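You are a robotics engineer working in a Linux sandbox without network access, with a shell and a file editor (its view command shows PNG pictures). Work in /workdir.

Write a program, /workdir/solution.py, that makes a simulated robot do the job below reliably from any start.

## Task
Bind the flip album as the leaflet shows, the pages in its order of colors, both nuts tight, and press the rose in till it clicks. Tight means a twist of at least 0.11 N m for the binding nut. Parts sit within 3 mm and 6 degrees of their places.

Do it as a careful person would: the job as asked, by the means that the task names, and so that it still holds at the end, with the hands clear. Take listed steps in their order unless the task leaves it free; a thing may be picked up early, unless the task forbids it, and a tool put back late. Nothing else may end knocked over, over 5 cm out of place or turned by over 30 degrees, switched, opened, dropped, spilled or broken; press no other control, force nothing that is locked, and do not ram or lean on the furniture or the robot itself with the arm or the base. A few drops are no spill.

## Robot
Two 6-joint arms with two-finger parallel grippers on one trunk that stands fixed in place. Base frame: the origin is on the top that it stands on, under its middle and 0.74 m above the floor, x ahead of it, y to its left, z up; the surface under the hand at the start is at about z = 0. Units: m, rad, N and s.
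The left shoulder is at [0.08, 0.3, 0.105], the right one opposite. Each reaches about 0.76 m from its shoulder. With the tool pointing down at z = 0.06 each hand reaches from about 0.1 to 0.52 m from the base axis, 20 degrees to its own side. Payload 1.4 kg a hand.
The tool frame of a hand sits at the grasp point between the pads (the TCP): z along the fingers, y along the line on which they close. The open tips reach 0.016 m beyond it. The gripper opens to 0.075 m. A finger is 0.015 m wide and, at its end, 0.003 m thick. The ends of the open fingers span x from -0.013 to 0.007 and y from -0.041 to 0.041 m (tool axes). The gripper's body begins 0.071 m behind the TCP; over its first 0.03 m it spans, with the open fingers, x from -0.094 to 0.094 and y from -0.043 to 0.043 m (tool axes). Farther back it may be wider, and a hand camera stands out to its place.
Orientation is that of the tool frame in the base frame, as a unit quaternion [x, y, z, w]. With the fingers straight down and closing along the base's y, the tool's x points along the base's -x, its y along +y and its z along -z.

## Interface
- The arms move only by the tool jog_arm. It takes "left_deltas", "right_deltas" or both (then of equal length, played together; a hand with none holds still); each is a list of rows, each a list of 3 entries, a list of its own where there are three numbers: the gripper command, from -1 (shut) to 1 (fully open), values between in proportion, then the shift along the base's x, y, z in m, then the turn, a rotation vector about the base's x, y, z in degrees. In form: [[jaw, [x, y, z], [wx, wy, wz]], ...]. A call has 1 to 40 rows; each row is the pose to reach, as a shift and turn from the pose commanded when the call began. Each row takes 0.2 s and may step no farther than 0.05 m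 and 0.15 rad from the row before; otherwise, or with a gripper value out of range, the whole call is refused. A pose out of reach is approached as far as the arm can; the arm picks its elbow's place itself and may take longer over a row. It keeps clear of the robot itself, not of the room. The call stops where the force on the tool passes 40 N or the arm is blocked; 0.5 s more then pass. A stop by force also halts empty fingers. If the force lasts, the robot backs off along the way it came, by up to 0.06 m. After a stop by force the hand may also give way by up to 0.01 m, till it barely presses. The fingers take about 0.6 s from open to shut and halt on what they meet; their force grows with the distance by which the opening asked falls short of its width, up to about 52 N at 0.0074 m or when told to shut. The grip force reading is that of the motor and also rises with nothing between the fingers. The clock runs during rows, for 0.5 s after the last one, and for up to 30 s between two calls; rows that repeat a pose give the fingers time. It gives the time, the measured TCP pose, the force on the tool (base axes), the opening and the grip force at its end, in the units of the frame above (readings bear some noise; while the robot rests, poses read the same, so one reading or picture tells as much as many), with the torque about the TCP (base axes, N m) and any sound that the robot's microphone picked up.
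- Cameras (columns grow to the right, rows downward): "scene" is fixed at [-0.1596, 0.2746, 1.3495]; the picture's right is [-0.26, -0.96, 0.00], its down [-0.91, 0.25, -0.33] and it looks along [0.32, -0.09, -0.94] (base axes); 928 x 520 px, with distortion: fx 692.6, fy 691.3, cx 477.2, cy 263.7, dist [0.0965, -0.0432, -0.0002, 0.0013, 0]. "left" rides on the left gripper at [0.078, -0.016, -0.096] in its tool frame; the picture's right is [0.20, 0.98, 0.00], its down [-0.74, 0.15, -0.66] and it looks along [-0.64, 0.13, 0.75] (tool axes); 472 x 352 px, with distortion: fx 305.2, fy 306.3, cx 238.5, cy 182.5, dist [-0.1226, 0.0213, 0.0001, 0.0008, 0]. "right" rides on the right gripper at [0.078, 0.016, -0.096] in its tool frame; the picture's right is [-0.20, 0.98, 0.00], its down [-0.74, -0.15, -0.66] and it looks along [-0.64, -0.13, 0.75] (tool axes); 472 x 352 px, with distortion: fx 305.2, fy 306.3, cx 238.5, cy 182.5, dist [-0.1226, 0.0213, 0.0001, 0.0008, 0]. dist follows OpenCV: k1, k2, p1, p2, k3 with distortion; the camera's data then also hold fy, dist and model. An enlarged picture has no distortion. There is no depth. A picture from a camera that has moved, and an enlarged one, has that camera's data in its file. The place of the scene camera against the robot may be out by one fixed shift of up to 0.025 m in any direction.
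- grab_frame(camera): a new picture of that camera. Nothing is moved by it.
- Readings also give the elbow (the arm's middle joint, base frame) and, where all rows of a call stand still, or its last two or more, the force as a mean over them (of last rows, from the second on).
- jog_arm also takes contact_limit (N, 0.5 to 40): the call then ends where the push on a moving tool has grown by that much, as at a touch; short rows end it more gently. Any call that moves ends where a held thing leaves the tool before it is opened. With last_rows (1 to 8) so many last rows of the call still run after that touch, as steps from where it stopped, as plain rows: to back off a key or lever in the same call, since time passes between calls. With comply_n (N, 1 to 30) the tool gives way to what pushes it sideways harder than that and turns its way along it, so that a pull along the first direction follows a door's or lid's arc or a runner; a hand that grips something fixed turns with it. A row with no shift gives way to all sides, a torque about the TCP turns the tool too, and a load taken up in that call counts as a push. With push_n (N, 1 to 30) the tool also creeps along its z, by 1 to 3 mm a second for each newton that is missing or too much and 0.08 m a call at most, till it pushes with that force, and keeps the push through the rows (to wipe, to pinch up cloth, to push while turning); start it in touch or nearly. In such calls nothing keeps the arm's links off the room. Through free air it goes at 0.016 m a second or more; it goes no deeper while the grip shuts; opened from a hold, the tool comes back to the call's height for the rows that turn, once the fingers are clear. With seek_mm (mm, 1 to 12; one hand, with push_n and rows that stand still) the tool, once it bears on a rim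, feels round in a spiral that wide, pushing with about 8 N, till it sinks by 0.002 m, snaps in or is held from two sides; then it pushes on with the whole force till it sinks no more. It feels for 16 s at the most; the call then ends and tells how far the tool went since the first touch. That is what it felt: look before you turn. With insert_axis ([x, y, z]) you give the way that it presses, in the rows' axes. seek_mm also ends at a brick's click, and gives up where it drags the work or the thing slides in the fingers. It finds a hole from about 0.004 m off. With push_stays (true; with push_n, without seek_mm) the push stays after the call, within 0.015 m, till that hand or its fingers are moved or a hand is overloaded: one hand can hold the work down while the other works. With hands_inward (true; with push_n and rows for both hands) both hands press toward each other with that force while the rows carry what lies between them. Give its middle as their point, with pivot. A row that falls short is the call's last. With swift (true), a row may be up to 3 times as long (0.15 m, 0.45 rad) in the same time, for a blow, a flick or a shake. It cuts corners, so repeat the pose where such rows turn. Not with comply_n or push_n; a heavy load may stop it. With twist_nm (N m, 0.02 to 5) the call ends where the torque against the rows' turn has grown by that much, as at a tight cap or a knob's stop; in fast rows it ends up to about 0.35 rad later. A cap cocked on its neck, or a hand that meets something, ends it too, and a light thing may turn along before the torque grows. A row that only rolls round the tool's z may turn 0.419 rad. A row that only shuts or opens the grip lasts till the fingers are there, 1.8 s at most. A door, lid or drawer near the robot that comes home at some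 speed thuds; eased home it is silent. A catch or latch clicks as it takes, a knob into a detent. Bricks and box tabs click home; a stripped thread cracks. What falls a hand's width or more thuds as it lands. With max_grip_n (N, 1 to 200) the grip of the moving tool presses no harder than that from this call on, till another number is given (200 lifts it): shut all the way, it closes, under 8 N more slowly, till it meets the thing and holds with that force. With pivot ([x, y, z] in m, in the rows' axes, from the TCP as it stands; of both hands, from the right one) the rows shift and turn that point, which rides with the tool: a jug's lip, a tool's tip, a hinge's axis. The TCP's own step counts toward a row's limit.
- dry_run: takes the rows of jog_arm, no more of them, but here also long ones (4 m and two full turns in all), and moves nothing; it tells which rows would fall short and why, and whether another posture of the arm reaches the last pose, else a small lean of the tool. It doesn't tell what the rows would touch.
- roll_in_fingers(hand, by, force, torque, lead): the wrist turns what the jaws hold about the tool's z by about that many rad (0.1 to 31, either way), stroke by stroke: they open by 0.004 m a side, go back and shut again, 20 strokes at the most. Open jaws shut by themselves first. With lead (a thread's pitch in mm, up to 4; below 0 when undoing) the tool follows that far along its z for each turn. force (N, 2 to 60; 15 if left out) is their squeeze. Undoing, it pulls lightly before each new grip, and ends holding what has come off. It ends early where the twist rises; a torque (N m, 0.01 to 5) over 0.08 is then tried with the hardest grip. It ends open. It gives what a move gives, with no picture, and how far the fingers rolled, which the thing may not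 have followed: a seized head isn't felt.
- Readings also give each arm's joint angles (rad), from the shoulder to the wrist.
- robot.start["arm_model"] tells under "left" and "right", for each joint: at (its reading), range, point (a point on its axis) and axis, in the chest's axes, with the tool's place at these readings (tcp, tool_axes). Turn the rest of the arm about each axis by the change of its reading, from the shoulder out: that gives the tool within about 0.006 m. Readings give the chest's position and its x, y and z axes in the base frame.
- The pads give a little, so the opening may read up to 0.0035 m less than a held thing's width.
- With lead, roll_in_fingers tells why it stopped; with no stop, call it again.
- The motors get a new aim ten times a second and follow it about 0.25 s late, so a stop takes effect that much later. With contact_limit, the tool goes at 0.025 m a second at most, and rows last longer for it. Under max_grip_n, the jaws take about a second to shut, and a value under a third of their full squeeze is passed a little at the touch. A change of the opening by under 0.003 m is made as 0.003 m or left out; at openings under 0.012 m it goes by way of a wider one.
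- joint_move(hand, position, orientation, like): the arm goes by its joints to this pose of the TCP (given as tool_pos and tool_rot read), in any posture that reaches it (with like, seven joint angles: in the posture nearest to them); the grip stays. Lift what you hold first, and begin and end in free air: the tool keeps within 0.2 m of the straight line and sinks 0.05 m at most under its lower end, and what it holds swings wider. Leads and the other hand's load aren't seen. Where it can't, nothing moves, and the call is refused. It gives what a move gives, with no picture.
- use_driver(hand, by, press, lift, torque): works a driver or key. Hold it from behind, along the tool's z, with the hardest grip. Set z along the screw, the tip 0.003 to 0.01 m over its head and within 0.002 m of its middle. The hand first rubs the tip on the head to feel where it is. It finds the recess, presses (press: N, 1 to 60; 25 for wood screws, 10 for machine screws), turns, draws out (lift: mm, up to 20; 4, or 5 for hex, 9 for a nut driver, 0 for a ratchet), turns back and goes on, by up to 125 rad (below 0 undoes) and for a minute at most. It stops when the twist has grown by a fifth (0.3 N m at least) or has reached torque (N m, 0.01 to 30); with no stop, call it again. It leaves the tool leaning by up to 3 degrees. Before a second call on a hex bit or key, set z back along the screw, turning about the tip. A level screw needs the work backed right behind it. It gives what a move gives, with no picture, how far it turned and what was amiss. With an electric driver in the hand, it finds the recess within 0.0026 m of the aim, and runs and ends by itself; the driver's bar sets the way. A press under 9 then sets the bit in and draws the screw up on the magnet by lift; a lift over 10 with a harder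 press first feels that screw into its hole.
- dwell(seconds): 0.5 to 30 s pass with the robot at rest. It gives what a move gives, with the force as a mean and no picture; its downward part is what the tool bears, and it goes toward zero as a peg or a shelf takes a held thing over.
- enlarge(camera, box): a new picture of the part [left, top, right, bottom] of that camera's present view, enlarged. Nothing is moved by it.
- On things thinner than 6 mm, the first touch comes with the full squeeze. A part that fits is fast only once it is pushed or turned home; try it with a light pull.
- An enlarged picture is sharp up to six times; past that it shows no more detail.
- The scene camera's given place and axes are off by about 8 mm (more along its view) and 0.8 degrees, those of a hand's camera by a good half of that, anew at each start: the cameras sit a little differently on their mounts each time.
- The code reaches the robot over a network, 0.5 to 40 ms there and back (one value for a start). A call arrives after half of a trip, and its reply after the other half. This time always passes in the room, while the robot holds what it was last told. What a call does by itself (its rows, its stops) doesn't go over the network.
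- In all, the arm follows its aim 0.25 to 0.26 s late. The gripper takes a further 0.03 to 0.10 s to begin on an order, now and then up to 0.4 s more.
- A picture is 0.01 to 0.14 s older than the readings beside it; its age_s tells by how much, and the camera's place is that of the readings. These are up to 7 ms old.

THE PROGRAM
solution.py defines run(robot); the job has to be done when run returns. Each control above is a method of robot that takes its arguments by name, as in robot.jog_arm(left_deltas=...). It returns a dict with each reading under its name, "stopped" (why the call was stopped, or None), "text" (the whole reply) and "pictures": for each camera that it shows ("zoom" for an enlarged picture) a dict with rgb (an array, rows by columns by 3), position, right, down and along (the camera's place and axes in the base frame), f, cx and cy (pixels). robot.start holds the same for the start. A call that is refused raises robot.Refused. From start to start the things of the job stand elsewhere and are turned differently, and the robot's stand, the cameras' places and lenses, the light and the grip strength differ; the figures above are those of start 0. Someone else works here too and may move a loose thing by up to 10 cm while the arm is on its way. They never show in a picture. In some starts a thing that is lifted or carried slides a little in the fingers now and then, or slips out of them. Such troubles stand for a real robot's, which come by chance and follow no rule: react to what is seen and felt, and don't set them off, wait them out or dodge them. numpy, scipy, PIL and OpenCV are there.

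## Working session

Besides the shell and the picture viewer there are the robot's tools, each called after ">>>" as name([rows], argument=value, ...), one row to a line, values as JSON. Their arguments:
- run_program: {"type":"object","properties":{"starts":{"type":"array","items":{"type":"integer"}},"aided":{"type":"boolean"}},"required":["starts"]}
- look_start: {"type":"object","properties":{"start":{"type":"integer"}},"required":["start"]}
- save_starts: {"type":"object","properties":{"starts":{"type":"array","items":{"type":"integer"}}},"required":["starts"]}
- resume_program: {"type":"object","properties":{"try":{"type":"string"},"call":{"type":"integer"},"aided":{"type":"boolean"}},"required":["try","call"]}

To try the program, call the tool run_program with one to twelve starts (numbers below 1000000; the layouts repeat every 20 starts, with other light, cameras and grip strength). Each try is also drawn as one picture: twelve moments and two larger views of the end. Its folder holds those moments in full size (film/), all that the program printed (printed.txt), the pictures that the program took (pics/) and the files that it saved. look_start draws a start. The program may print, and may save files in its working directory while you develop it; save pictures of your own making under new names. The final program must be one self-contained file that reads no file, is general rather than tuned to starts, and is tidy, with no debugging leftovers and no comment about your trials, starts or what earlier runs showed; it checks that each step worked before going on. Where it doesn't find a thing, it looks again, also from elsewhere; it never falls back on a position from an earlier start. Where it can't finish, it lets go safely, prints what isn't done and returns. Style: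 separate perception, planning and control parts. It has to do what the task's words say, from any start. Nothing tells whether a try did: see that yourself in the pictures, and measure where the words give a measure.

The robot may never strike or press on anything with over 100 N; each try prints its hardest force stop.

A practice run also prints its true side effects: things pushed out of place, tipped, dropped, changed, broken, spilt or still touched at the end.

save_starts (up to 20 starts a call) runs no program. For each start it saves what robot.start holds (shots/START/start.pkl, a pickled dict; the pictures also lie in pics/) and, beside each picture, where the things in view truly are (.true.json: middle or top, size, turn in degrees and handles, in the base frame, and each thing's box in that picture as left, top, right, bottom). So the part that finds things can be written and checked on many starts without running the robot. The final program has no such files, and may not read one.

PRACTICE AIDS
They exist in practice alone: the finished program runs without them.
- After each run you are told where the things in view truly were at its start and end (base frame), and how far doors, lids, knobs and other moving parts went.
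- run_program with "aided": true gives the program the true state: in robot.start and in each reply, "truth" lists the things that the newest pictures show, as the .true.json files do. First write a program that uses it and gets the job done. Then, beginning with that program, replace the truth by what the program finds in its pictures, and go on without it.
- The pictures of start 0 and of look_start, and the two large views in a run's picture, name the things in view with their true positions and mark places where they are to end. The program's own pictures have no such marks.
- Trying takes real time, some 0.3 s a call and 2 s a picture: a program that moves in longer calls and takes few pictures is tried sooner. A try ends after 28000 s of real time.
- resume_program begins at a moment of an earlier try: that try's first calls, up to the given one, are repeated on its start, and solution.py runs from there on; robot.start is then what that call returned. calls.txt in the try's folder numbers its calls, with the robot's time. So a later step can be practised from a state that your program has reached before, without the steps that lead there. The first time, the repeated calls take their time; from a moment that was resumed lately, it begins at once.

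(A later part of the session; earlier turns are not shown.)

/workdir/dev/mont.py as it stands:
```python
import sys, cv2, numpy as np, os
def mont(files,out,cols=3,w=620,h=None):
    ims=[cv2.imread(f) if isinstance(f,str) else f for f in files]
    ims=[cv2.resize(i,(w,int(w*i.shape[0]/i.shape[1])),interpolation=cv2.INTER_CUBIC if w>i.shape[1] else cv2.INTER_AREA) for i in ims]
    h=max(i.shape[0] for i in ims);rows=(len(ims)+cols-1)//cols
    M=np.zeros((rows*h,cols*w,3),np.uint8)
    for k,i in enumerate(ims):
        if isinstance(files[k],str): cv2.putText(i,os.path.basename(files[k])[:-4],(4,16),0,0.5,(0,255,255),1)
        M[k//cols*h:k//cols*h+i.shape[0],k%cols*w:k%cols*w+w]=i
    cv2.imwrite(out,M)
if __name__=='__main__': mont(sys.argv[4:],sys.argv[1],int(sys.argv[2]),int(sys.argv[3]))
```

```bash
cd /workdir && cat src/e_calibration.py src/e_world.py src/f_plan.py src/g_control.py
```

```text
# ------------------------------------------------------------------------------------------- calibration

class Calibration:
    """Finds the errors of both arms from repeated sightings of boards that lie level at a known height."""

    JITTER = np.diag(np.repeat([0.5 * MM, 0.15 * DEG], 3) ** 2)
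    DEPTH_SPREAD = 0.004

    def __init__(self, arms):
        self.arms, self.marks, self.sightings, self.first_fresh = arms, [], [], 0

    def clear(self):
        self.marks, self.sightings, self.first_fresh = [], [], 0

    def disturb(self):
        """Things have been touched, so that later sightings are no longer matched with earlier ones."""
        self.first_fresh = len(self.marks)

    def add(self, arm, fit, z, reach=4 * MM):
        """Notes a sighting and gives its mark. Within the reach it counts as one more of a board sighted before."""
        place = levelled(fit.world, z)
        for index, mark in list(enumerate(self.marks))[self.first_fresh:]:
            if mark.model is fit.model and length(mark.position - place[:3, 3]) < reach:
                break
        else:
            index, mark = len(self.marks), Thing(fit.model, place)
            self.marks.append(mark)
        flip = flat_pose(0, 0, 0, np.pi if fit.model.name == "spacer" and mark.place[:2, 0] @ place[:2, 0] < 0 else 0)
        held = arm.mount @ fit.seen @ flip
        depth = np.r_[fit.matches.points[fit.good].mean(0) - inverse(fit.seen)[:3, 3], 0, 0, 0] * self.DEPTH_SPREAD
        own, hand = adjoint(flip), adjoint(inverse(held))
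        spread = own @ (np.linalg.inv(fit.information + LOOSE_PRIOR) + np.outer(depth, depth)) @ own.T + hand @ self.JITTER @ hand.T
        self.sightings.append((self.arms.index(arm), fit.view.joints, held, np.linalg.inv(spread), index))
        return mark

    def solve(self, scales=(4, 4)):
        """One round for each scale, which is the size in spreads from which a sighting counts as stray."""
        size = len(CalibratedChain.USUAL)
        first_mark = size * len(self.arms)
        prior = np.r_[np.tile(CalibratedChain.SPREAD ** -2, len(self.arms)), np.ones(3 * len(self.marks))]
        for scale in scales:
            normal = np.diag(prior)
            pull = prior * np.r_[np.concatenate([arm.chain.USUAL - arm.chain.errors for arm in self.arms]),
                                 np.zeros(3 * len(self.marks))]
            for arm, joints, held, information, mark in self.sightings:
                hand, slopes = self.arms[arm].chain.sensitivity(joints)
                to_mark = inverse(self.marks[mark].place)
                error = pose_vector(to_mark @ hand @ held)
                slopes = np.c_[adjoint(to_mark) @ slopes, -np.eye(6)[:, [0, 1, 5]]]
                weighted = slopes.T @ information / (1 + error @ information @ error / scale ** 2)
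                at = np.r_[arm * size + np.arange(size), first_mark + 3 * mark + np.arange(3)]
                normal[np.ix_(at, at)] += weighted @ slopes
                pull[at] -= weighted @ error
            step = np.linalg.solve(normal, pull)
            for arm, change in zip(self.arms, step[:first_mark].reshape(-1, size)):
                arm.chain.adopt(arm.chain.errors + change)
            for mark, (x, y, yaw) in zip(self.marks, step[first_mark:].reshape(-1, 3)):
                mark.place = mark.place @ flat_pose(x, y, 0, yaw)
        for arm in self.arms:
            for view in arm.views:
                view.camera = arm.chain.hand(view.joints) @ arm.mount


# ------------------------------------------------------------------------------------------- world model

class Thing:
    """A loose part and where it was last seen or put."""

    def __init__(self, model, place):
        self.model, self.place = model, place

    @property
    def position(self):
        return self.place[:3, 3]

    def boxes(self):
        return [(self.place, *self.model.bounds)]

    def points(self):
        """Its extent, in its own frame."""
        low, high = self.model.bounds
        return np.array([(x, y, z) for x in np.linspace(low[0], high[0], 5) for y in (low[1], high[1]) for z in (low[2], high[2])])

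    def match(self, view, seen, reach, hidden=None):
        return self.model.match(view, seen, reach, hidden=hidden)

    def fit(self, view, seen, reaches, hidden=None, **prior):
        return fit_edges(view, lambda at, reach: self.match(view, at, reach, hidden), seen, reaches, model=self.model, **prior)

    def is_clear(self, fit):
        return self.model.is_clear(fit.view, fit.seen, fit)

    def find(self, view):
        """Poses in the camera's frame at which a picture shows parts of this kind."""
        return self.model.find(view)


class Album(Thing):
    """The back cover with the layers that are on its posts."""

    def __init__(self, place):
        super().__init__(BOARDS["back"], place)
        self.layers = [(self.model, np.eye(4))]

    @property
    def top(self):
        return sum(board.thickness for board, _ in self.layers)

    @staticmethod
    def seat(board, z):
        return flat_pose(0, HOLE_Y - board.hole_y, z, 0)

    def add(self, board):
        self.layers.append((board, self.seat(board, self.top)))

    def boxes(self):
        low, high = self.model.bounds
        posts = [(self.place, (x - 6 * MM, HOLE_Y - 3 * MM, 0), (x + 6 * MM, HOLE_Y + 3 * MM, POST_TOP)) for x in (-HOLE_X, HOLE_X)]
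        return [(self.place, low, (high[0], high[1], self.top + 4 * MM))] + posts

    def match(self, view, seen, reach, hidden=None):
        """By the tips of the posts and by the uppermost page or cover."""
        hidden = view.hidden if hidden is None else hidden
        matches = [match_outline(view, [POST_THREAD], seen, reach, brass_likeness, pose(None, hole), hidden)
                   for hole in self.model.holes()]
        board, place = self.layers[-1]
        if board.name == "spacer":
            hidden = hidden.copy()
            view.hide(apply(seen @ place, board.corners(1 * MM)), 2, hidden)
            board, place = self.layers[-2]
        return Matches.joined(matches + [board.match(view, seen, reach, place, hidden)])

    def is_clear(self, fit):
        return fit.share > 0.75 and fit.count > 90 and fit.spread < 1.0 * MM

    def find(self, view):
        board, place = self.layers[-1]
        guesses = [fit.seen @ flat_pose(0, 0, 0, yaw) @ inverse(place) for yaw in ((0, np.pi) if board.name == "spacer" else (0,))
                   for fit in find_boards(view, [board.name], 2, MAT_TOP + place[2, 3], 0.72)]
        fits = [self.fit(view, guess, (5, 3, 2), information=lying_prior(1)) for guess in guesses]
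        return [fit.seen for fit in fits if self.is_clear(fit)]


def fixed_boxes():
    """The robot's own pole and arm bases, and the wall at its right."""
    spans = [((-0.05, -0.045, 0), (0.045, 0.045, 0.6)), ((-1, -1, 0), (1, -0.42, 1))]
    for y in (-0.3, 0.3):
        spans += [((0.02, y - 0.04, 0), (0.105, y + 0.04, 0.15)), ((0.02, y - 0.1, 0), (0.1, y + 0.1, 0.008))]
    return [(np.eye(4), low, high) for low, high in spans]


def rest_boxes(board, place):
    """The two rails on which a board lies."""
    reach = board.half_width + 15 * MM
    return [(place, (x - 5 * MM, -reach, -9 * MM), (x + 5 * MM, reach, -0.5 * MM)) for x in (-30 * MM, 30 * MM)]


def leaflet_box(spacer):
    """The leaflet stands behind the spacers and leans back."""
    away = spacer @ flat_pose(0, 0, 0, 0 if spacer[0, 0] > 0 else np.pi)
    foot = levelled(away, 0) @ pose(turn(EY * 25 * DEG), (HALF_LENGTH + 22 * MM, 0, 0))
    return foot, (0, -0.23, 0), (0.05, 0.23, 0.3)


class World:
    def __init__(self):
        self.things, self.fixed = [], fixed_boxes()

    def named(self, name):
        return [thing for thing in self.things if thing.model.name == name]

    def obstacles(self, *left_out):
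        return Obstacles(self.fixed + [box for thing in self.things if thing not in left_out for box in thing.boxes()])


# ---------------------------------------------------------------------------------------------- planning

SAFE_HEIGHT = 75 * MM
CLEAR_SIGHT = unit(np.array([0.0, -0.2, 1.0]))


class Obstacles:
    """Boxes that the hand keeps clear of, each given by a pose and its two far corners in that frame."""

    def __init__(self, boxes):
        self.frames = np.array([inverse(place) for place, _, _ in boxes])
        low, high = (np.array([box[index] for box in boxes], float) for index in (1, 2))
        self.middles, self.halves = (low + high) / 2, (high - low) / 2

    def clearance(self, points):
        local = np.einsum("bij,nj->bni", self.frames[:, :3, :3], points) + self.frames[:, None, :3, 3]
        outside = np.abs(local - self.middles[:, None]) - self.halves[:, None]
        return float((np.linalg.norm(np.maximum(outside, 0), axis=2) + np.minimum(outside.max(2), 0)).min())


def lowest(hand, points):
    return float(apply(hand, points)[:, 2].min())


def joint_line(chain, start, goal, step=0.1):
    count = int(max(np.abs(goal - start).max() / step, length(chain.hand(goal)[:3, 3] - chain.hand(start)[:3, 3]) / 0.03))
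    return list(np.linspace(start, goal, count + 2)[1:])


def straight_line(chain, start, goal, step, lever=0.1):
    """Joint angles along a straight line from the joint angles start to the pose goal."""
    first = chain.hand(start)
    count = int(max(length(goal[:3, 3] - first[:3, 3]) / step, length(turn_vector(goal[:3, :3] @ first[:3, :3].T)) / 0.08)) + 1
    path = [start]
    for index in range(1, count + 1):
        path.append(chain.nearest(between(first, goal, index / count), path[-1], lever, spare=0.015)[0])
    return path[1:]


def climb(chain, joints, points, height):
    """The way straight up till all points are above a height. Where the arm ends, the hand leans."""
    path = []
    for _ in range(3):
        hand = chain.hand(joints)
        missing = height - lowest(hand, points)
        if missing < 3 * MM:
            break
        path += straight_line(chain, joints, raised(hand, missing), 15 * MM, lever=0.02)
        joints = path[-1]
    return path


def route(chain, start, goal, points, obstacles, height=SAFE_HEIGHT):
    """Up, across and down. points are those of the hand and its load in the tool's frame."""
    def room(path):
        hands = [chain.hand(joints) for joints in path]
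        return min(min(lowest(hand, points) - height + 20 * MM, obstacles.clearance(apply(hand, points))) for hand in hands)

    routes = []
    for extra in (0, 20 * MM, 45 * MM):
        up, down = [start] + climb(chain, start, points, height + extra), [goal] + climb(chain, goal, points, height + extra)
        middle = (up[-1] + down[-1]) / 2
        over = chain.nearest(pose(chain.hand(middle)[:3, :3], chain.around(0.27, -middle[0], 0.13)), middle, 0.02)[0]
        for across in (joint_line(chain, up[-1], down[-1]),
                       joint_line(chain, up[-1], over) + joint_line(chain, over, down[-1])):
            routes.append((room(across), up[1:] + across + down[-2::-1]))
            if routes[-1][0] > 10 * MM:
                return routes[-1][1]
    return max(routes, key=lambda entry: entry[0])[1]


def viewpoint(chain, mount, target, distance, roll, points, obstacles, height=SAFE_HEIGHT):
    """Joint angles at which the camera sees a target clear of the fingers, or None."""
    bearing = chain.bearing(target)
    sight = apply(mount, CLEAR_SIGHT * distance)
    options = [(tilt + abs(swing) / 2, tilt, swing) for tilt in range(0, 50, 8) for swing in (0, -25, 25, -50, 50)]
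    for _, tilt, swing in sorted(options):
        rotation = hand_rotation(bearing, tilt * DEG) @ turn(-EZ * (roll + swing * DEG))
        hand = pose(rotation, target - rotation @ sight)
        if lowest(hand, points) > height and obstacles.clearance(apply(hand, points)) > 15 * MM:
            joints = chain.solve(hand, spare=0.06)
            if joints is not None:
                return joints
    return None


class Grip:
    """A way to hold a part: the hand's pose in the part's frame, the jaw's openings and the squeeze."""

    def __init__(self, hand, width, opening, force, cost):
        self.hand, self.width, self.opening, self.force, self.cost = hand, width, opening, force, cost


def tips_at(rotation, x, y, z):
    """The hand's pose with the middle of its tips over x, y and their lowest corner at z."""
    middle = rotation @ (EZ * TIP)
    return pose(rotation, np.array([x, y, z + TIP_HALF_WIDTH * abs(rotation[2, 0])]) - middle)


def board_grips(board, place):
    """Grips across a board's long edges. On a rest the tips reach below it; on the table they touch that."""
    depth = -3.2 * MM if place[2, 3] > 11 * MM else -1.0 * MM
    width = 2 * board.half_width
    return [Grip(tips_at(hand_rotation(heading, tilt * DEG), 0, 0, depth), width, width + 15 * MM, 12, abs(tilt - 3))
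            for tilt in (0, 8, 14, 20, 26, 32, -8, -16) for heading in (0, np.pi)]


def can_work_at(chain, hand, opening, obstacles, lift=15 * MM, room=2.5 * MM):
    """Joint angles for a pose from which the hand can also rise straight, or None."""
    if obstacles.clearance(apply(hand, hand_points(opening))) < room:
        return None
    joints = chain.solve(hand, spare=0.05)
    if joints is None or chain.nearest(raised(hand, lift), joints, spare=0.04)[1] > 0.3 * MM:
        return None
    return joints


def choose_grip(chain, grips, place, obstacles, suits):
    """The cheapest grip with which the arm can take a part at a place and which suits what comes next."""
    for grip in sorted(grips, key=lambda grip: grip.cost):
        if can_work_at(chain, place @ grip.hand, grip.opening, obstacles) is not None and suits(grip):
            return grip
    return None


# ----------------------------------------------------------------------------------------------- control

class Arm:
    """Moves one arm by its calibrated model, makes up for the friction of its joints and takes its pictures."""

    LAG = np.array([5, 9, 12, 7, 8, 7]) * 1e-3

    def __init__(self, robot, side):
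        self.robot, self.side = robot, side
        self.chain = CalibratedChain(robot.start, side)
        self.note(robot.start)
        self.given_mount = inverse(self.reading) @ View(robot.start["pictures"][side]).reported
        self.mount = self.given_mount
        self.aim, self.goal, self.sense, self.doubt = self.reading, self.joints, np.zeros(6), 0.9
        self.jaw, self.held, self.parked = FULL_OPENING, None, True
        self.views = weakref.WeakSet()

    def note(self, reply):
        self.reply = reply
        self.reading = pose(Rotation.from_quat(reply[self.side + "_tool_rot"]).as_matrix(), reply[self.side + "_tool_pos"])
        coarse = np.array(reply[self.side + "_joint angles"])[Chain.USED]
        self.joints = 0.3 * coarse + 0.7 * self.chain.plain.nearest(self.reading, coarse, spare=-0.1)[0]
        self.opening = reply[self.side + "_opening"]
        self.force = np.array(reply[self.side + "_wrist_force"])

    @property
    def hand(self):
        return self.chain.hand(self.joints)

    def look(self):
        view = View(self.robot.grab_frame(camera=self.side)["pictures"][self.side])
        view.joints, view.opening = self.joints, self.opening
        self.views.add(view)
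        self.update(view)
        return view

    def update(self, view):
        view.camera = self.chain.hand(view.joints) @ self.mount
        view.hide_fingers(self.mount)

    def commands(self, path):
        """Poses that lead each joint by its lag, close enough together to be rows."""
        poses = [self.aim]
        for joints in path:
            step = joints - self.goal
            self.sense = np.where(np.abs(step) > 0.0012, np.sign(step), self.sense)
            self.goal = joints
            last, target = poses[-1], self.chain.plain.hand(joints + self.LAG * self.sense)
            gap = pose_vector(inverse(last) @ target)
            count = int(max(length(gap[:3]) / 0.048, length(gap[3:]) / 0.145)) + 1
            poses += [between(last, target, (index + 1) / count) for index in range(count)]
        return poses[1:]

    def row(self, aim):
        return [2 * self.jaw / FULL_OPENING - 1, (aim[:3, 3] - self.aim[:3, 3]).tolist(),
                (turn_vector(aim[:3, :3] @ self.aim[:3, :3].T) / DEG).tolist()]

    def jog(self, rows, aim, **options):
        """Tells whether the rows, which end at the aim, ran without a stop."""
        self.note(self.robot.jog_arm(**{self.side + "_deltas": rows}, **options))
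        self.aim, self.parked = aim, False
        arrived = not self.reply["stopped"] and "out of reach" not in self.reply["text"]
        if not arrived:
            self.lose_aim()
        return arrived

    def follow(self, path, free=True, **options):
        """Runs through joint angles; tells whether it got to the end without a stop."""
        poses = self.commands(path or [self.goal])
        for first in range(0, len(poses), 40):
            part = poses[first:first + 40]
            if not self.jog([self.row(aim) for aim in part], part[-1], **options):
                return False
        if free:
            self.aim = between(self.aim, self.chain.plain.hand(self.joints + self.LAG * self.sense), self.doubt)
            self.doubt = max(0.3, 0.6 * self.doubt)
        return True

    def lose_aim(self):
        """The robot has set a new aim by itself; the next free moves will show where."""
        self.aim, self.goal, self.sense, self.doubt = self.reading, self.joints, np.zeros(6), 0.9

    def rebase(self):
        """Makes the next move start from where the hand is, not from where it was sent."""
        self.goal = self.joints
        self.aim = self.chain.plain.hand(self.joints + self.LAG * self.sense)

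    def travel(self, joints, points, obstacles, height=SAFE_HEIGHT):
        return self.follow(route(self.chain, self.goal, joints, points, obstacles, height) + [joints])

    def slide(self, hand, step=10 * MM, lever=0.1, **options):
        return self.follow(straight_line(self.chain, self.goal, hand, step, lever), **options)

    def ease_to(self, hand, run_up=9 * MM, stages=3):
        """Comes to a pose from above in stages, each joint moving one way only, and corrects the aim after each."""
        joints = self.chain.nearest(hand, self.goal, spare=0.015)[0]
        way = joints - self.chain.nearest(raised(hand, run_up), joints, spare=0.015)[0]
        way = np.where(np.abs(way) > 0.003, np.sign(way), 1) * np.maximum(np.abs(way), 0.009)
        path = straight_line(self.chain, self.goal, self.chain.hand(joints - 1.4 * way), 15 * MM)
        for left in np.linspace(1, 0, stages + 1):
            self.doubt = max(self.doubt, 0.6)
            if not self.follow(path + [joints - left * way] * 2):
                return False
            path = []
        return True

    def settle(self, hand, tolerance=1.0 * MM, **approach):
        """Tells whether the hand came to a pose closely enough; its height counts half."""
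        for _ in range(3):
            if not self.ease_to(hand, **approach):
                return False
            if gap_between(raised(self.hand, (hand[2, 3] - self.hand[2, 3]) / 2), hand) < tolerance:
                return True
        return gap_between(self.hand, hand) < 3 * tolerance

    def lower(self, distance, overtravel=3 * MM, step=3 * MM, **options):
        """Goes on straight down from where the hand is; it may come to rest on something."""
        self.rebase()
        goal = raised(self.hand, -distance)
        extra = 0.0
        while self.slide(raised(goal, -extra), step, free=False, **options):
            missing = self.hand[2, 3] - goal[2, 3]
            if missing < 0.4 * MM or extra >= overtravel:
                return True
            extra = min(extra + missing + 0.3 * MM, overtravel)
        return False

    def set_jaw(self, opening, force=None):
        """Moves the fingers, with the joints' lead taken back so that the hand stays where it is."""
        self.goal, self.sense = self.joints, np.zeros(6)
        aim = self.commands([self.goal])[-1]
        rows = [self.row(aim)]
        self.jaw = float(np.clip(opening, 0, FULL_OPENING))
        self.jog(rows + [self.row(aim)] * 3, aim, **({} if force is None else {"max_grip_n": force}))
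```

```bash
cd /workdir && cat src/h_job.py dev/hooks.py dev/m1.py dev/build.sh dev/show.py dev/load.py
```

```text
# ----------------------------------------------------------------------------------------------- the job

PAGE_ORDER = ("pink", "yellow", "green", "blue", "purple")
LAYERS = [name for page in PAGE_ORDER for name in ("spacer", page)] + ["front"]
# Where each arm looks first: radius, bearing and roll of the hand in degrees.
SURVEY = {"left": [(0.40, -15, 0), (0.50, -42, 0), (0.40, -58, 0), (0.34, -55, -70), (0.25, -48, 0), (0.17, -45, 0),
                   (0.25, -10, 0), (0.30, 5, 70), (0.40, 25, 0), (0.18, 50, 0), (0.38, 55, 0)],
          "right": [(0.44, -2, 0), (0.42, 18, 0), (0.45, 42, 0), (0.36, 58, 50), (0.36, 48, -60), (0.24, 45, 0),
                    (0.20, 100, 0), (0.22, 5, 0)]}
POSTS_PRIOR = pose_information(1.5 * MM, 1.5 * MM, 0.4 * MM, 0.1 * DEG, 0.1 * DEG, 0.4 * DEG)
HELD_PRIOR = pose_information(4 * MM, 0.7 * MM, 3 * MM, 2 * DEG, 8 * DEG, 1.5 * DEG)


class Unfinished(Exception):
    """A step failed for good."""


class Slipped(Exception):
    """The part is no longer in the hand."""


class AlbumMoved(Exception):
    """The posts are not where they were last seen."""


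class Job:
    def __init__(self, robot):
        self.left, self.right = Arm(robot, "left"), Arm(robot, "right")
        self.calibration = Calibration([self.left, self.right])
        self.world = World()
        self.album, self.site = None, None

    # Looking

    def look_at(self, arm, target, distance=0.27, roll=0.0):
        points, obstacles = hand_points(FULL_OPENING), self.world.obstacles()
        joints = viewpoint(arm.chain, arm.mount, target, distance, roll, points, obstacles)
        if joints is None:
            return None
        self.make_room_for(arm)
        arm.jaw = FULL_OPENING
        arm.travel(joints, points, obstacles)
        return arm.look()

    def park(self, arm):
        if not arm.parked:
            arm.jaw = FULL_OPENING
            arm.travel(arm.chain.rest, hand_points(FULL_OPENING), self.world.obstacles())
            arm.parked = True

    def make_room_for(self, arm):
        self.park(self.right if arm is self.left else self.left)

    def views_round(self, centre):
        """Takes pictures of a place, then of its surroundings, then of the whole table."""
        ring = [centre + turn(EZ * angle * DEG) @ EX * 0.09 for angle in (180, 60, -60, 0, 120, -120)]
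        for target, roll in [(centre, 0), (centre, 55), (centre, -55)] + [(point, 0) for point in ring]:
            for arm in sorted((self.left, self.right), key=lambda arm: arm.chain.radius(target)):
                view = self.look_at(arm, target, 0.25, roll * DEG)
                if view is not None:
                    yield arm, view
                    break
        for arm in (self.left, self.right):
            for radius, bearing, roll in SURVEY[arm.side]:
                view = self.look_at(arm, arm.chain.around(radius, bearing * DEG, 0.01), roll=roll * DEG)
                if view is not None:
                    yield arm, view

    def spot(self, thing, view):
        """Looks for a thing anywhere in a picture; its twins are left aside."""
        twins = [other for other in self.world.named(thing.model.name) if other is not thing]
        places = [view.camera @ seen for seen in thing.find(view)]
        places = [place for place in places if all(length(place[:3, 3] - twin.position) > 12 * MM for twin in twins)]
        if places:
            thing.place = min(places, key=lambda place: length(place[:3, 3] - thing.position))
            say("spotted", thing.model.name, thing.position, turn_vector(thing.place[:3, :3]) / DEG)
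        return bool(places)

    def locate(self, thing):
        centre = np.array([*thing.position[:2], 0.012])
        if not any(self.spot(thing, view) for _, view in self.views_round(centre)):
            raise Unfinished(f"cannot find the {thing.model.name}")

    def survey(self):
        views = {}
        for arm in (self.left, self.right):
            looks = [self.look_at(arm, arm.chain.around(radius, bearing * DEG, 0.01), roll=roll * DEG)
                     for radius, bearing, roll in SURVEY[arm.side]]
            views[arm] = [view for view in looks if view is not None]
            arm.mount = inverse(locate_mount(views[arm], arm.given_mount).seen)
            for view in views[arm]:
                arm.update(view)
        for arm in views:
            for view in views[arm]:
                for fit in find_boards(view, PAGE_ORDER + ("front",), slack=3):
                    if fit.extent > 0.55:
                        self.calibration.add(arm, fit, REST_TOP, reach=0.1)
        self.calibration.solve((300, 100, 30, 10, 5))
        self.calibration.clear()
        fits = [(arm, fit) for arm in views for view in views[arm] for fit in find_boards(view, BOARDS)]
        for arm, fit in fits:
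            if fit.model.name != "back":
                self.calibration.add(arm, fit, REST_TOP, reach=15 * MM)
        self.calibration.solve((10, 4, 4))
        for _, fit in sorted(fits, key=lambda entry: entry[1].spread):
            self.take_note(fit)
        self.world.fixed.append(leaflet_box(sorted(self.world.named("spacer"), key=lambda thing: thing.position[1])[2].place))
        self.site = self.album_site()

    def take_note(self, fit):
        board, known = fit.model, self.world.named(fit.model.name)
        if len(known) >= max(1, LAYERS.count(board.name)) or any(length(thing.position - fit.world[:3, 3]) < 15 * MM for thing in known):
            return
        if board.name == "back":
            self.album = Album(fit.world)
            self.world.things.append(self.album)
            return
        self.world.things.append(Thing(board, fit.world))
        if abs(fit.world[2, 3] - REST_TOP) < 4 * MM:
            self.world.fixed += rest_boxes(board, levelled(fit.world, REST_TOP))

    def sight(self, arm, thing, view):
        """Updates a thing's place from a picture; tells whether the picture shows it."""
        fit = thing.fit(view, inverse(view.camera) @ thing.place, (8, 5, 3, 2), information=lying_prior(1))
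        say("sight", thing.model.name, fit.share, fit.count, pose_vector(inverse(thing.place) @ fit.world), fit.world[2, 3] * 1e3, tilt_of(fit.world) / DEG)
        if not thing.is_clear(fit):
            return False
        thing.place = fit.world
        for level in (MAT_TOP, REST_TOP):
            if isinstance(thing.model, Board) and abs(thing.position[2] - level) < 2 * MM and tilt_of(thing.place) < 1.3 * DEG:
                mark = self.calibration.add(arm, fit, level)
                self.calibration.solve((4,))
                thing.place = mark.place
        return True

    # Picking and putting

    def pick(self, arm, thing, suits):
        """Takes a thing with a grip that suits what comes next, and lifts it a little."""
        for _ in range(6):
            obstacles = self.world.obstacles(thing)
            grip = choose_grip(arm.chain, board_grips(thing.model, thing.place), thing.place, obstacles, suits)
            if grip is None:
                raise Unfinished(f"no way to take hold of the {thing.model.name}")
            hand = thing.place @ grip.hand
            above = raised(hand, 70 * MM if thing is self.album else 45 * MM)
            arm.jaw = grip.opening
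            arm.travel(arm.chain.nearest(above, arm.chain.solve(hand), lever=0.02)[0], hand_points(grip.opening), self.world.obstacles())
            before = thing.place
            view = arm.look()
            if not self.sight(arm, thing, view):
                if not self.spot(thing, view):
                    self.locate(thing)
                continue
            if gap_between(before, thing.place) > 8 * MM:
                continue
            hand = thing.place @ grip.hand
            arm.settle(raised(hand, 12 * MM), 1.5 * MM, stages=1)
            arm.lower(arm.hand[2, 3] - hand[2, 3], overtravel=1.5 * MM)
            say("settled", pose_vector(inverse(hand) @ arm.hand))
            arm.set_jaw(0, grip.force)
            say("grip", thing.model.name, grip.cost, arm.opening, arm.reply[arm.side + "_grip_force"], pose_vector(inverse(hand) @ arm.hand))
            self.calibration.disturb()
            arm.held = inverse(arm.hand) @ thing.place
            arm.held[1, 3] = inverse(grip.hand)[1, 3]
            if abs(arm.opening - grip.width + 1.5 * MM) < 3 * MM and self.measure_held(arm, thing, arm.look()):
                say("   lying", (arm.hand @ arm.held)[2, 3] * 1e3, turn_vector((arm.hand @ arm.held)[:3, :3].T @ levelled(arm.hand @ arm.held)[:3, :3]) / DEG)
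                if not arm.slide(raised(hand, 15 * MM), step=5 * MM):
                    raise Slipped
                return grip
            self.let_go(arm, grip.opening)
        raise Unfinished(f"could not pick up the {thing.model.name}")

    def move(self, arm, thing, suits, deliver):
        """Picks a thing up and delivers it; what slips out is looked for and taken again."""
        for _ in range(6):
            try:
                return deliver(self.pick(arm, thing, suits))
            except Slipped:
                thing.place = arm.hand @ arm.held
                say("SLIPPED", thing.model.name, thing.position)
                self.let_go(arm, min(arm.opening + 20 * MM, FULL_OPENING))
                self.locate(thing)
        raise Unfinished(f"the {thing.model.name} keeps slipping")

    def let_go(self, arm, opening, rise=20 * MM):
        arm.set_jaw(opening)
        arm.slide(raised(arm.hand, rise), step=6 * MM, lever=0.03)

    def carry(self, arm, thing, place, height=SAFE_HEIGHT):
        joints = arm.chain.solve(place @ inverse(arm.held))
        if joints is None:
            raise Unfinished(f"cannot bring the {thing.model.name} to its place")
        points = np.vstack([hand_points(FULL_OPENING), apply(arm.held, thing.points())])
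        if not arm.travel(joints, points, self.world.obstacles(thing), height):
            raise Slipped

    def measure_held(self, arm, thing, view):
        """Updates how a thing sits in the fingers; tells whether the picture shows it there."""
        for reaches in ((5, 3, 2), (16, 12, 8, 5, 3, 2)):
            fit = thing.fit(view, inverse(arm.mount) @ arm.held, reaches, information=HELD_PRIOR)
            say("held", fit.share, fit.count, pose_vector(inverse(arm.held) @ arm.mount @ fit.seen))
            if fit.share > 0.65 and fit.count > 35 and fit.spread < 1.2 * MM:
                arm.held = arm.mount @ fit.seen
                return True
        return False

    def check_held(self, arm, thing):
        view = arm.look()
        if not self.measure_held(arm, thing, view):
            raise Slipped
        return view

    def put(self, arm, thing, place, grip):
        self.carry(arm, thing, raised(place, 20 * MM), height=45 * MM)
        self.check_held(arm, thing)
        arm.ease_to(raised(place, 4 * MM) @ inverse(arm.held), stages=1)
        arm.lower((arm.hand @ arm.held)[2, 3] - place[2, 3], overtravel=1 * MM)
        thing.place = place
        self.let_go(arm, grip.opening)

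    # The album

    def album_site(self):
        """On the mat between the page rests, with the spine away from the left arm."""
        pages = np.mean([thing.position for thing in self.world.things if thing.model.name in PAGE_ORDER + ("front",)], 0)
        spacers = np.mean([thing.position for thing in self.world.named("spacer")], 0)
        site = pages + unit(pages - spacers) * 68 * MM
        return flat_pose(site[0], site[1], MAT_TOP, self.left.chain.bearing(site) - np.pi / 2)

    def reaches(self, arm, place, grip, *left_out, lift=15 * MM):
        return can_work_at(arm.chain, place @ grip.hand, grip.opening, self.world.obstacles(*left_out), lift) is not None

    def set_up_album(self):
        arm = self.left
        self.move(arm, self.album, lambda grip: self.reaches(arm, self.site, grip, self.album),
                  lambda grip: self.put(arm, self.album, self.site, grip))
        self.sight(arm, self.album, self.view_album())

    def view_album(self):
        arm = self.left
        hand = levelled(self.album.place) @ pose(hand_rotation(0), np.array([-28, 0, 85]) * MM)
        arm.slide(raised(arm.hand, max(hand[2, 3] - arm.hand[2, 3], 0)), lever=0.03)
        arm.jaw = FULL_OPENING
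        arm.travel(arm.chain.solve(hand), hand_points(FULL_OPENING), self.world.obstacles(self.album), height=0.07)
        return arm.look()

    def seat_for(self, thing, grip):
        """How a board held with a grip is to lie in the album's frame, or None where the arm cannot do that."""
        seat = self.album.seat(thing.model, 0)
        for way in [seat, seat @ flat_pose(0, 0, 0, np.pi)] if thing.model.name == "spacer" else [seat]:
            place = raised(self.album.place @ way, self.album.top)
            if self.reaches(self.left, place, grip, self.album, thing, lift=POST_TOP + 14 * MM - self.album.top):
                return way
        return None

    def check_posts(self, arm, thing, view):
        """Corrects the album's place from what shows of it beside a held thing."""
        hidden = view.hidden.copy()
        view.hide(apply(inverse(arm.mount) @ arm.held, thing.points()), 4, hidden)
        fit = self.album.fit(view, inverse(view.camera) @ self.album.place, (5, 3, 2), hidden, information=POSTS_PRIOR)
        say("posts", fit.share, fit.count, pose_vector(inverse(self.album.place) @ fit.world))
        if fit.count < 9:
            raise AlbumMoved
        self.album.place = fit.world

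    def thread(self, arm, thing, grip):
        """Brings a held board onto the posts and lets it go just above its place."""
        album, board, seat = self.album, thing.model, self.seat_for(thing, grip)

        def over(z, y=0.0):
            return album.place @ shifted(seat, (0, y, z))

        def hole_offsets():
            return apply(inverse(over(POST_TOP)) @ arm.hand @ arm.held, board.holes()) - board.holes()

        self.carry(arm, thing, over(POST_TOP + 12 * MM, -45 * MM))
        for _ in range(5):
            self.check_posts(arm, thing, self.check_held(arm, thing))
            arm.settle(over(POST_TOP + 4 * MM) @ inverse(arm.held), 0.7 * MM, stages=1)
            say("   hover", hole_offsets().ravel() * 1e3)
            arm.lower(hole_offsets()[:, 2].max() + 7 * MM, overtravel=0)
            self.check_held(arm, thing)
            say("   in", hole_offsets().ravel() * 1e3)
            if hole_offsets()[:, 2].max() < -3.8 * MM:
                break
            arm.slide(raised(arm.hand, 20 * MM), step=5 * MM)
            arm.slide(over(POST_TOP + 12 * MM, -45 * MM) @ inverse(arm.held))
        else:
            raise Unfinished(f"the {board.name} does not go onto the posts")
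        floor = album.position[2] + album.top + (4.5 if board.name == "spacer" else 0.5) * MM
        arm.lower(lowest(arm.hand, hand_points(grip.width)) - floor, overtravel=0, step=4 * MM)
        say("   down", hole_offsets().ravel() * 1e3 + np.tile([0, 0, POST_TOP - album.top], 2) * 1e3)
        arm.set_jaw(grip.width + 10 * MM)

    def stack(self, thing):
        arm = self.left
        self.move(arm, thing, lambda grip: self.seat_for(thing, grip) is not None, lambda grip: self.thread(arm, thing, grip))
        self.album.add(thing.model)
        self.world.things.remove(thing)
        view = self.view_album()
        self.sight(arm, self.album, view)
        thing.place = self.album.place @ self.album.layers[-1][1]
        fit = thing.fit(view, inverse(view.camera) @ thing.place, (5, 3, 2), information=lying_prior(1))
        say("layer", fit.share, fit.count, pose_vector(inverse(thing.place) @ fit.world))

    def bind(self):
        self.survey()
        self.set_up_album()
        self.stack_all()

    def stack_all(self):
        for name in LAYERS[len(self.album.layers) - 1:]:
            checkpoint(self, name)
            self.stack(min(self.world.named(name), key=lambda thing: -thing.position[1]))
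        checkpoint(self, "stacked")


import pickle, traceback, time, os
LOG=open('log.txt','w');PICS=[0]
def fmt(x):
    if isinstance(x,np.ndarray):
        if x.shape==(6,) and getattr(fmt,'pose',True) and np.abs(x[:3]).max()<.05: return '(%.1f %.1f %.1f | %.1f %.1f %.1f)'%(*x[:3]*1e3,*x[3:]/DEG)
        return '['+' '.join('%.4g'%round(v,4 if np.abs(x).max()<.7 else 1) for v in x.ravel())+']'
    if isinstance(x,(float,np.floating)): return '%.4g'%x
    return str(x)
def say(*a):
    LOG.write('c%d '%CALLS[0]+' '.join(fmt(x) for x in a)+'\n');LOG.flush()
CALLS=[0];RECORD=[];JOGS=[]
class Spy:
    def __init__(s,robot): s._r=robot;s.start=robot.start;s.Refused=robot.Refused;s.truth={}
    def __getattr__(s,name):
        f=getattr(s._r,name)
        def g(**k):
            r=f(**k);CALLS[0]+=1
            if name!='grab_frame': JOGS.append((CALLS[0],name,k,{a:b for a,b in r.items() if a not in('pictures','truth','text')}))
            extra={a:b for a,b in r.items() if a not in s.start and a not in('taken','truth') and 'allow' not in a and 'mean' not in a}
            if r['stopped'] or extra: say('!!',name,r['stopped'],str(extra)[:400])
            if 'truth' in r and r.get('pictures'): s.truth=r['truth']
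            return r
        return g
_look=Arm.look
def look(self):
    v=_look(self);v.call=CALLS[0];RECORD.append(dict(call=CALLS[0],side=self.side,joints=v.joints,opening=v.opening,camera=v.camera,mount=self.mount,errors=self.chain.errors,held=self.held,fits=[],truth=self.robot.truth));v.record=RECORD[-1];return v
Arm.look=look
_fit=Thing.fit
def fit(self,view,*a,**k):
    f=_fit(self,view,*a,**k);m=f.matches
    view.record['fits'].append(dict(name=type(self).__name__+':'+self.model.name,px=view.pixels(apply(f.seen,m.points)),good=f.good,expected=m.expected,seen=f.seen,start=a[0],share=f.share,hidden=None));return f
Thing.fit=fit
def guarded(robot,body):
    job=Job(Spy(robot))
    try: body(job)
    except Exception:
        t=traceback.format_exc();say(t);print(t[-300:])
    pickle.dump(RECORD,open('record.pkl','wb'));pickle.dump(({a:b for a,b in robot.start.items() if a not in('pictures','truth')},JOGS),open('jogs.pkl','wb'))
    return job
import sys,types,io,base64,zlib
_m=types.ModuleType('sol');sys.modules['sol']=_m
for _k,_v in list(globals().items()):
    if isinstance(_v,type) and _v.__module__ in('<run_path>','__main__','builtins') and _k[0].isupper():
        try: _v.__module__='sol';setattr(_m,_k,_v)
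        except TypeError: pass
def _models():
    d=dict(BOARDS);d.update({k:globals()[k] for k in('NUT','ROSE') if k in globals()});return d
class _P(pickle.Pickler):
    def persistent_id(s,o):
        if isinstance(o,Spy): return 'robot'
        if isinstance(o,weakref.WeakSet): return 'weak'
        if isinstance(o,(View,Fit)): return 'none'
        for k,v in _models().items():
            if o is v: return k
class _U(pickle.Unpickler):
    def persistent_load(s,k): return {'robot':s.spy,'weak':weakref.WeakSet(),'none':None,**_models()}[k]
def checkpoint(job,tag=''):
    with open('state_%d.pkl'%CALLS[0],'wb') as f: _P(f).dump(job)
    say('== checkpoint',tag)
def resumed(robot,path,body):
    spy=Spy(robot);u=_U(open(path,'rb'));u.spy=spy;job=u.load();CALLS[0]=int(path.split('_')[-1][:-4])
    try: body(job)
    except Exception:
        t=traceback.format_exc();say(t);print(t[-200:])
    pickle.dump(RECORD,open('record.pkl','wb'));pickle.dump(({a:b for a,b in robot.start.items() if a not in('pictures','truth')},JOGS),open('jogs.pkl','wb'))
    return job
def run(robot):
    guarded(robot,lambda job:job.bind())
#!/bin/bash
cd /workdir; if [ -z "$1" ]; then cat src/[a-z]_*.py > solution.py; else cat src/[a-y]_*.py dev/hooks.py $1 > solution.py; fi; python3 -m py_compile solution.py && wc -l solution.py
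import sys,pickle,glob,cv2,os,numpy as np
sys.path.insert(0,'/workdir/dev')
from mont import mont
run=sys.argv[1];L=pickle.load(open(run+'/record.pkl','rb'));R={r['call']:r for r in L};ims=[];W=int(sys.argv[2])
files=sorted([f for f in glob.glob(run+'/pics/*_left.png')+glob.glob(run+'/pics/*_right.png')],key=lambda f:int(os.path.basename(f).split('_')[0]))[-len(L):]
F_={r['call']:f for r,f in zip(L,files)}
for c in map(int,sys.argv[3:]):
    k=max(x for x in R if x<=c);r=R[k];f=F_[k]
    im=cv2.resize((255*(cv2.imread(f)/255.)**.8).astype(np.uint8),None,fx=2,fy=2,interpolation=cv2.INTER_CUBIC)
    for F in r['fits']:
        for p,g,e in zip(F['px'],F['good'],F['expected']):
            if e: cv2.circle(im,tuple(((p+.5)*2-.5).round().astype(int)),2 if W<700 else 1,(0,255,0) if g else (0,0,255),-1)
    cv2.putText(im,str(k),(4,30),0,1,(0,255,255),2);ims.append(im)
mont(ims,'/workdir/v/a.png',min(len(ims),max(1,1420//W)),W)
import glob, pickle, sys, os, json, time
sys.path.insert(0,'/workdir/dev')
from mont import mont
_src=''.join(open(f).read() for f in sorted(glob.glob('/workdir/src/[a-y]_*.py')))
open('/tmp/_src.py','w').write(_src)
exec(compile(_src,'/tmp/_src.py','exec'))
np.set_printoptions(suppress=True,linewidth=200,precision=2)
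cv2.setNumThreads(1)
def draw(view,fits,z=2,gamma=1.0):
    im=cv2.resize((255*(view.rgb[...,::-1]/255.)**gamma).astype(np.uint8),None,fx=z,fy=z,interpolation=cv2.INTER_CUBIC)
    for c in cv2.findContours(view.hidden,cv2.RETR_LIST,cv2.CHAIN_APPROX_SIMPLE)[0]: cv2.polylines(im,[c*z],True,(255,128,0),1)
    for f in fits:
        m=f.matches;P=view.pixels(apply(f.seen,m.points))
        for p,t,w,g,e in zip(P,m.targets,m.weights,f.good,m.expected):
            if e: cv2.circle(im,tuple((((t if g else p)+.5)*z-.5).round().astype(int)),1,(0,255,0) if g else (0,0,255),-1)
    return im
def truth_of(k):
    out=[]
    for f in sorted(glob.glob('/workdir/shots/%d/pics/*.true.json'%(k%20))):
        d=json.load(open(f));d=d if isinstance(d,list) else d['things']
        for t in d:
            if not any(t['name']==u['name'] and t['centre']==u['centre'] for u in out): out.append(t)
    return out
class Replay:
    def __init__(s,D): s.start=D['start'];s.pic=None
    def grab_frame(s,camera): return {'pictures':{camera:s.pic}}
def replay(run):
    D=pickle.load(open(run+'/out.pkl','rb'));rb=Replay(D);arms={s:Arm(rb,s) for s in('left','right')};views=[]
    for o in D['out']:
        a=arms[o['side']];a.note(o['last']);rb.pic=o['pic'];v=a.look();v.tag=o['tag'];v.arm=a;views.append(v)
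    return D,arms,views
def calibrated(run):
    from cal1 import layout
    D,arms,views=replay(run);C=pickle.load(open(run+'/cal.pkl','rb'))
    for s,a in arms.items():
        a.mount=C[s][0];a.chain.adopt(C[s][1])
        for v in views:
            if v.arm is a: a.update(v)
    if 'G' not in C:
        lay=dict(layout(D['truth']));F=[f for v in views[:10] for f in find_boards(v,['yellow','purple','green','front','blue'])]
        A=np.array([complex(*lay[f.model.name][:2,3]) for f in F]);B=np.array([complex(*f.world[:2,3]) for f in F]);z=((B-B.mean())*np.conj(A-A.mean())).sum();z/=abs(z);t=B.mean()-z*A.mean()
        C['G']=flat_pose(t.real,t.imag,0,np.angle(z));C['boards']=[(n,C['G']@W) for n,W in layout(D['truth'])];pickle.dump(C,open(run+'/cal.pkl','wb'))
    D['G']=C['G'];D['boards']=C['boards']
    return D,arms,views
def recorded(run,call):
    L=pickle.load(open(run+'/record.pkl','rb'))
    files=sorted(glob.glob(run+'/pics/*_left.png')+glob.glob(run+'/pics/*_right.png'),key=lambda f:int(os.path.basename(f).split('_')[0]))[-len(L):]
    r,f=[(r,f) for r,f in zip(L,files) if r['call']<=call][-1]
    pic=json.load(open(f[:-3]+'json'));pic['rgb']=cv2.imread(f)[...,::-1]
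    v=View(pic,r['camera']);v.joints,v.opening=r['joints'],r['opening'];v.hide_fingers(r['mount']);v.rec=r
    return v
```

```bash
cd /workdir && grep -v '^ \|settled' runs/019_start3/log.txt | cut -c1-130 | tail -22; python3 dev/show.py runs/019_start7 470 162 168 173 118 126 147
```

```text
c106 sight spacer 1 127 (1.6 1.7 -1.8 | 0.1 -0.3 0.3) 14.95 0.2991
c111 grip spacer 3 0.0155 16.1 (-1.1 -0.2 -2.9 | 0.2 -0.3 -0.0)
c112 held 1 79 (0.0 0.2 1.7 | -0.1 -0.0 -0.2)
c112    lying 16.71 [0.0558 0.0361 0]
c115 held 0.8857 73 (0.0 -0.2 0.1 | 0.1 0.4 0.0)
c115 posts 0.8747 150 (1.9 0.5 0.2 | 0.1 0.1 -0.1)
c121    hover [0.8 -0.5 7 0.8 -0.6 7.2]
c123 held 0.6996 62 (-1.0 -0.4 2.1 | -0.4 0.7 0.2)
c123    in [-0.6 -0.3 -4.7 -0.6 -0.2 -5.7]
c124    down [-1.2 -1.1 9.8 -1.2 -0.8 8.7]
c128 sight back 0.4884 102 (2.8 0.7 -7.0 | 4.7 -4.2 0.8) -0.7691 6.286
c128 layer 0.4671 48 (-2.2 -2.0 1.4 | -0.2 0.9 -2.7)
c128 == checkpoint yellow
c130 sight yellow 0.9811 323 (-0.2 0.1 -0.2 | 0.2 0.1 0.0) 14.91 0.5552
c134 grip yellow 3 0.0557 9.9 (-0.5 0.3 -0.3 | -0.1 -0.1 -0.1)
c135 held 0.7651 257 (0.6 0.1 0.0 | 1.0 0.1 -0.0)
c135    lying 15.05 [-1 -0.1 0]
c138 held 0.9228 274 (0.0 -0.0 -0.0 | -0.3 -0.0 -0.1)
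c138 posts 0.1538 3 (1.5 -0.6 -0.0 | 0.0 0.0 -0.0)
c138 Traceback (most recent call last):
sol.AlbumMoved
```

View /workdir/v/a.png

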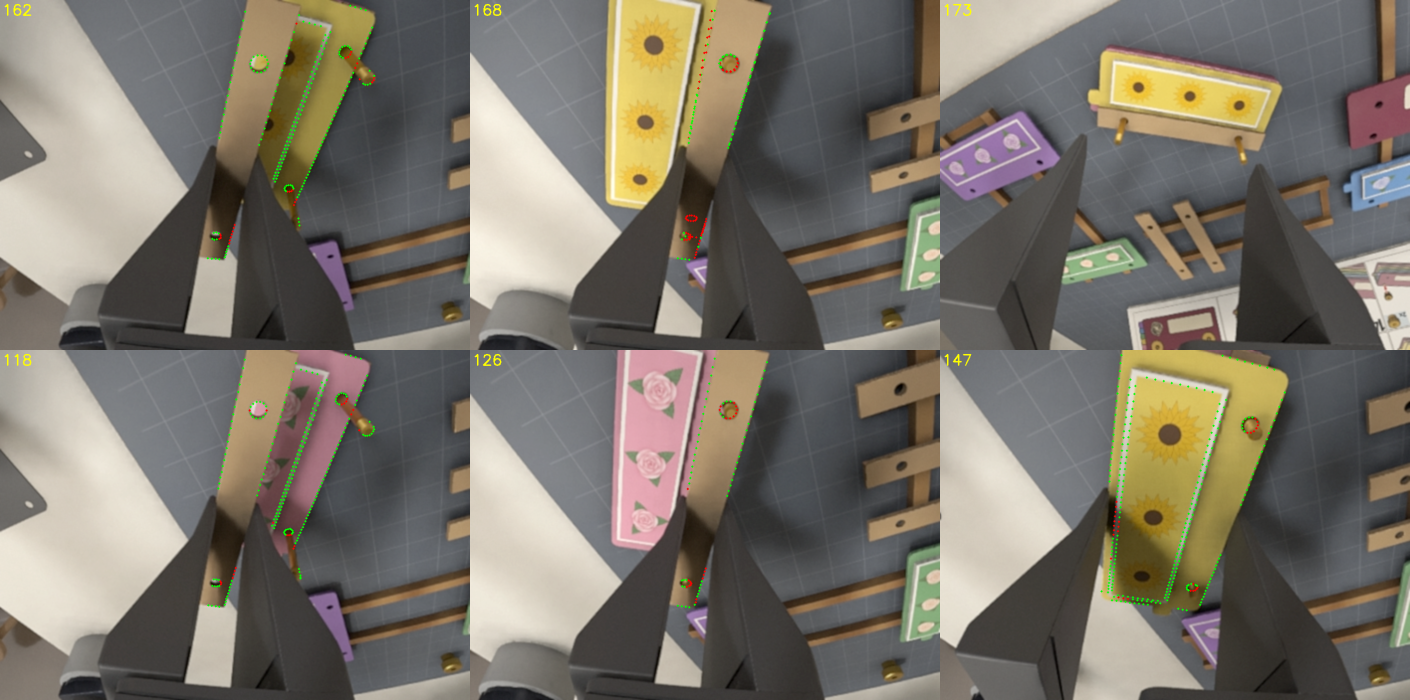

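```bash
cd /workdir && python3 dev/show.py runs/019_start3 700 104 123 128 138; tail -30 runs/019_start3/printed.txt | cut -c1-200; cat runs/019_start3/calls.txt | tail -5 | cut -c1-200
```

```text
                   ~~~~~~~~~~~^^^^^^^^^^^^^^^^^^
  File "solution.py", line 1486, in thread
    self.check_posts(arm, thing, self.check_held(arm, thing))
    ~~~~~~~~~~~~~~~~^^^^^^^^^^^^^^^^^^^^^^^^^^^^^^^^^^^^^^^^^
  File "solution.py", line 1471, in check_posts
    raise AlbumMoved
sol.AlbumMoved

134 205.0 s jog_arm
135 205.0 s grab_frame
136 206.1 s jog_arm
137 209.6 s jog_arm
138 209.6 s grab_frame
```

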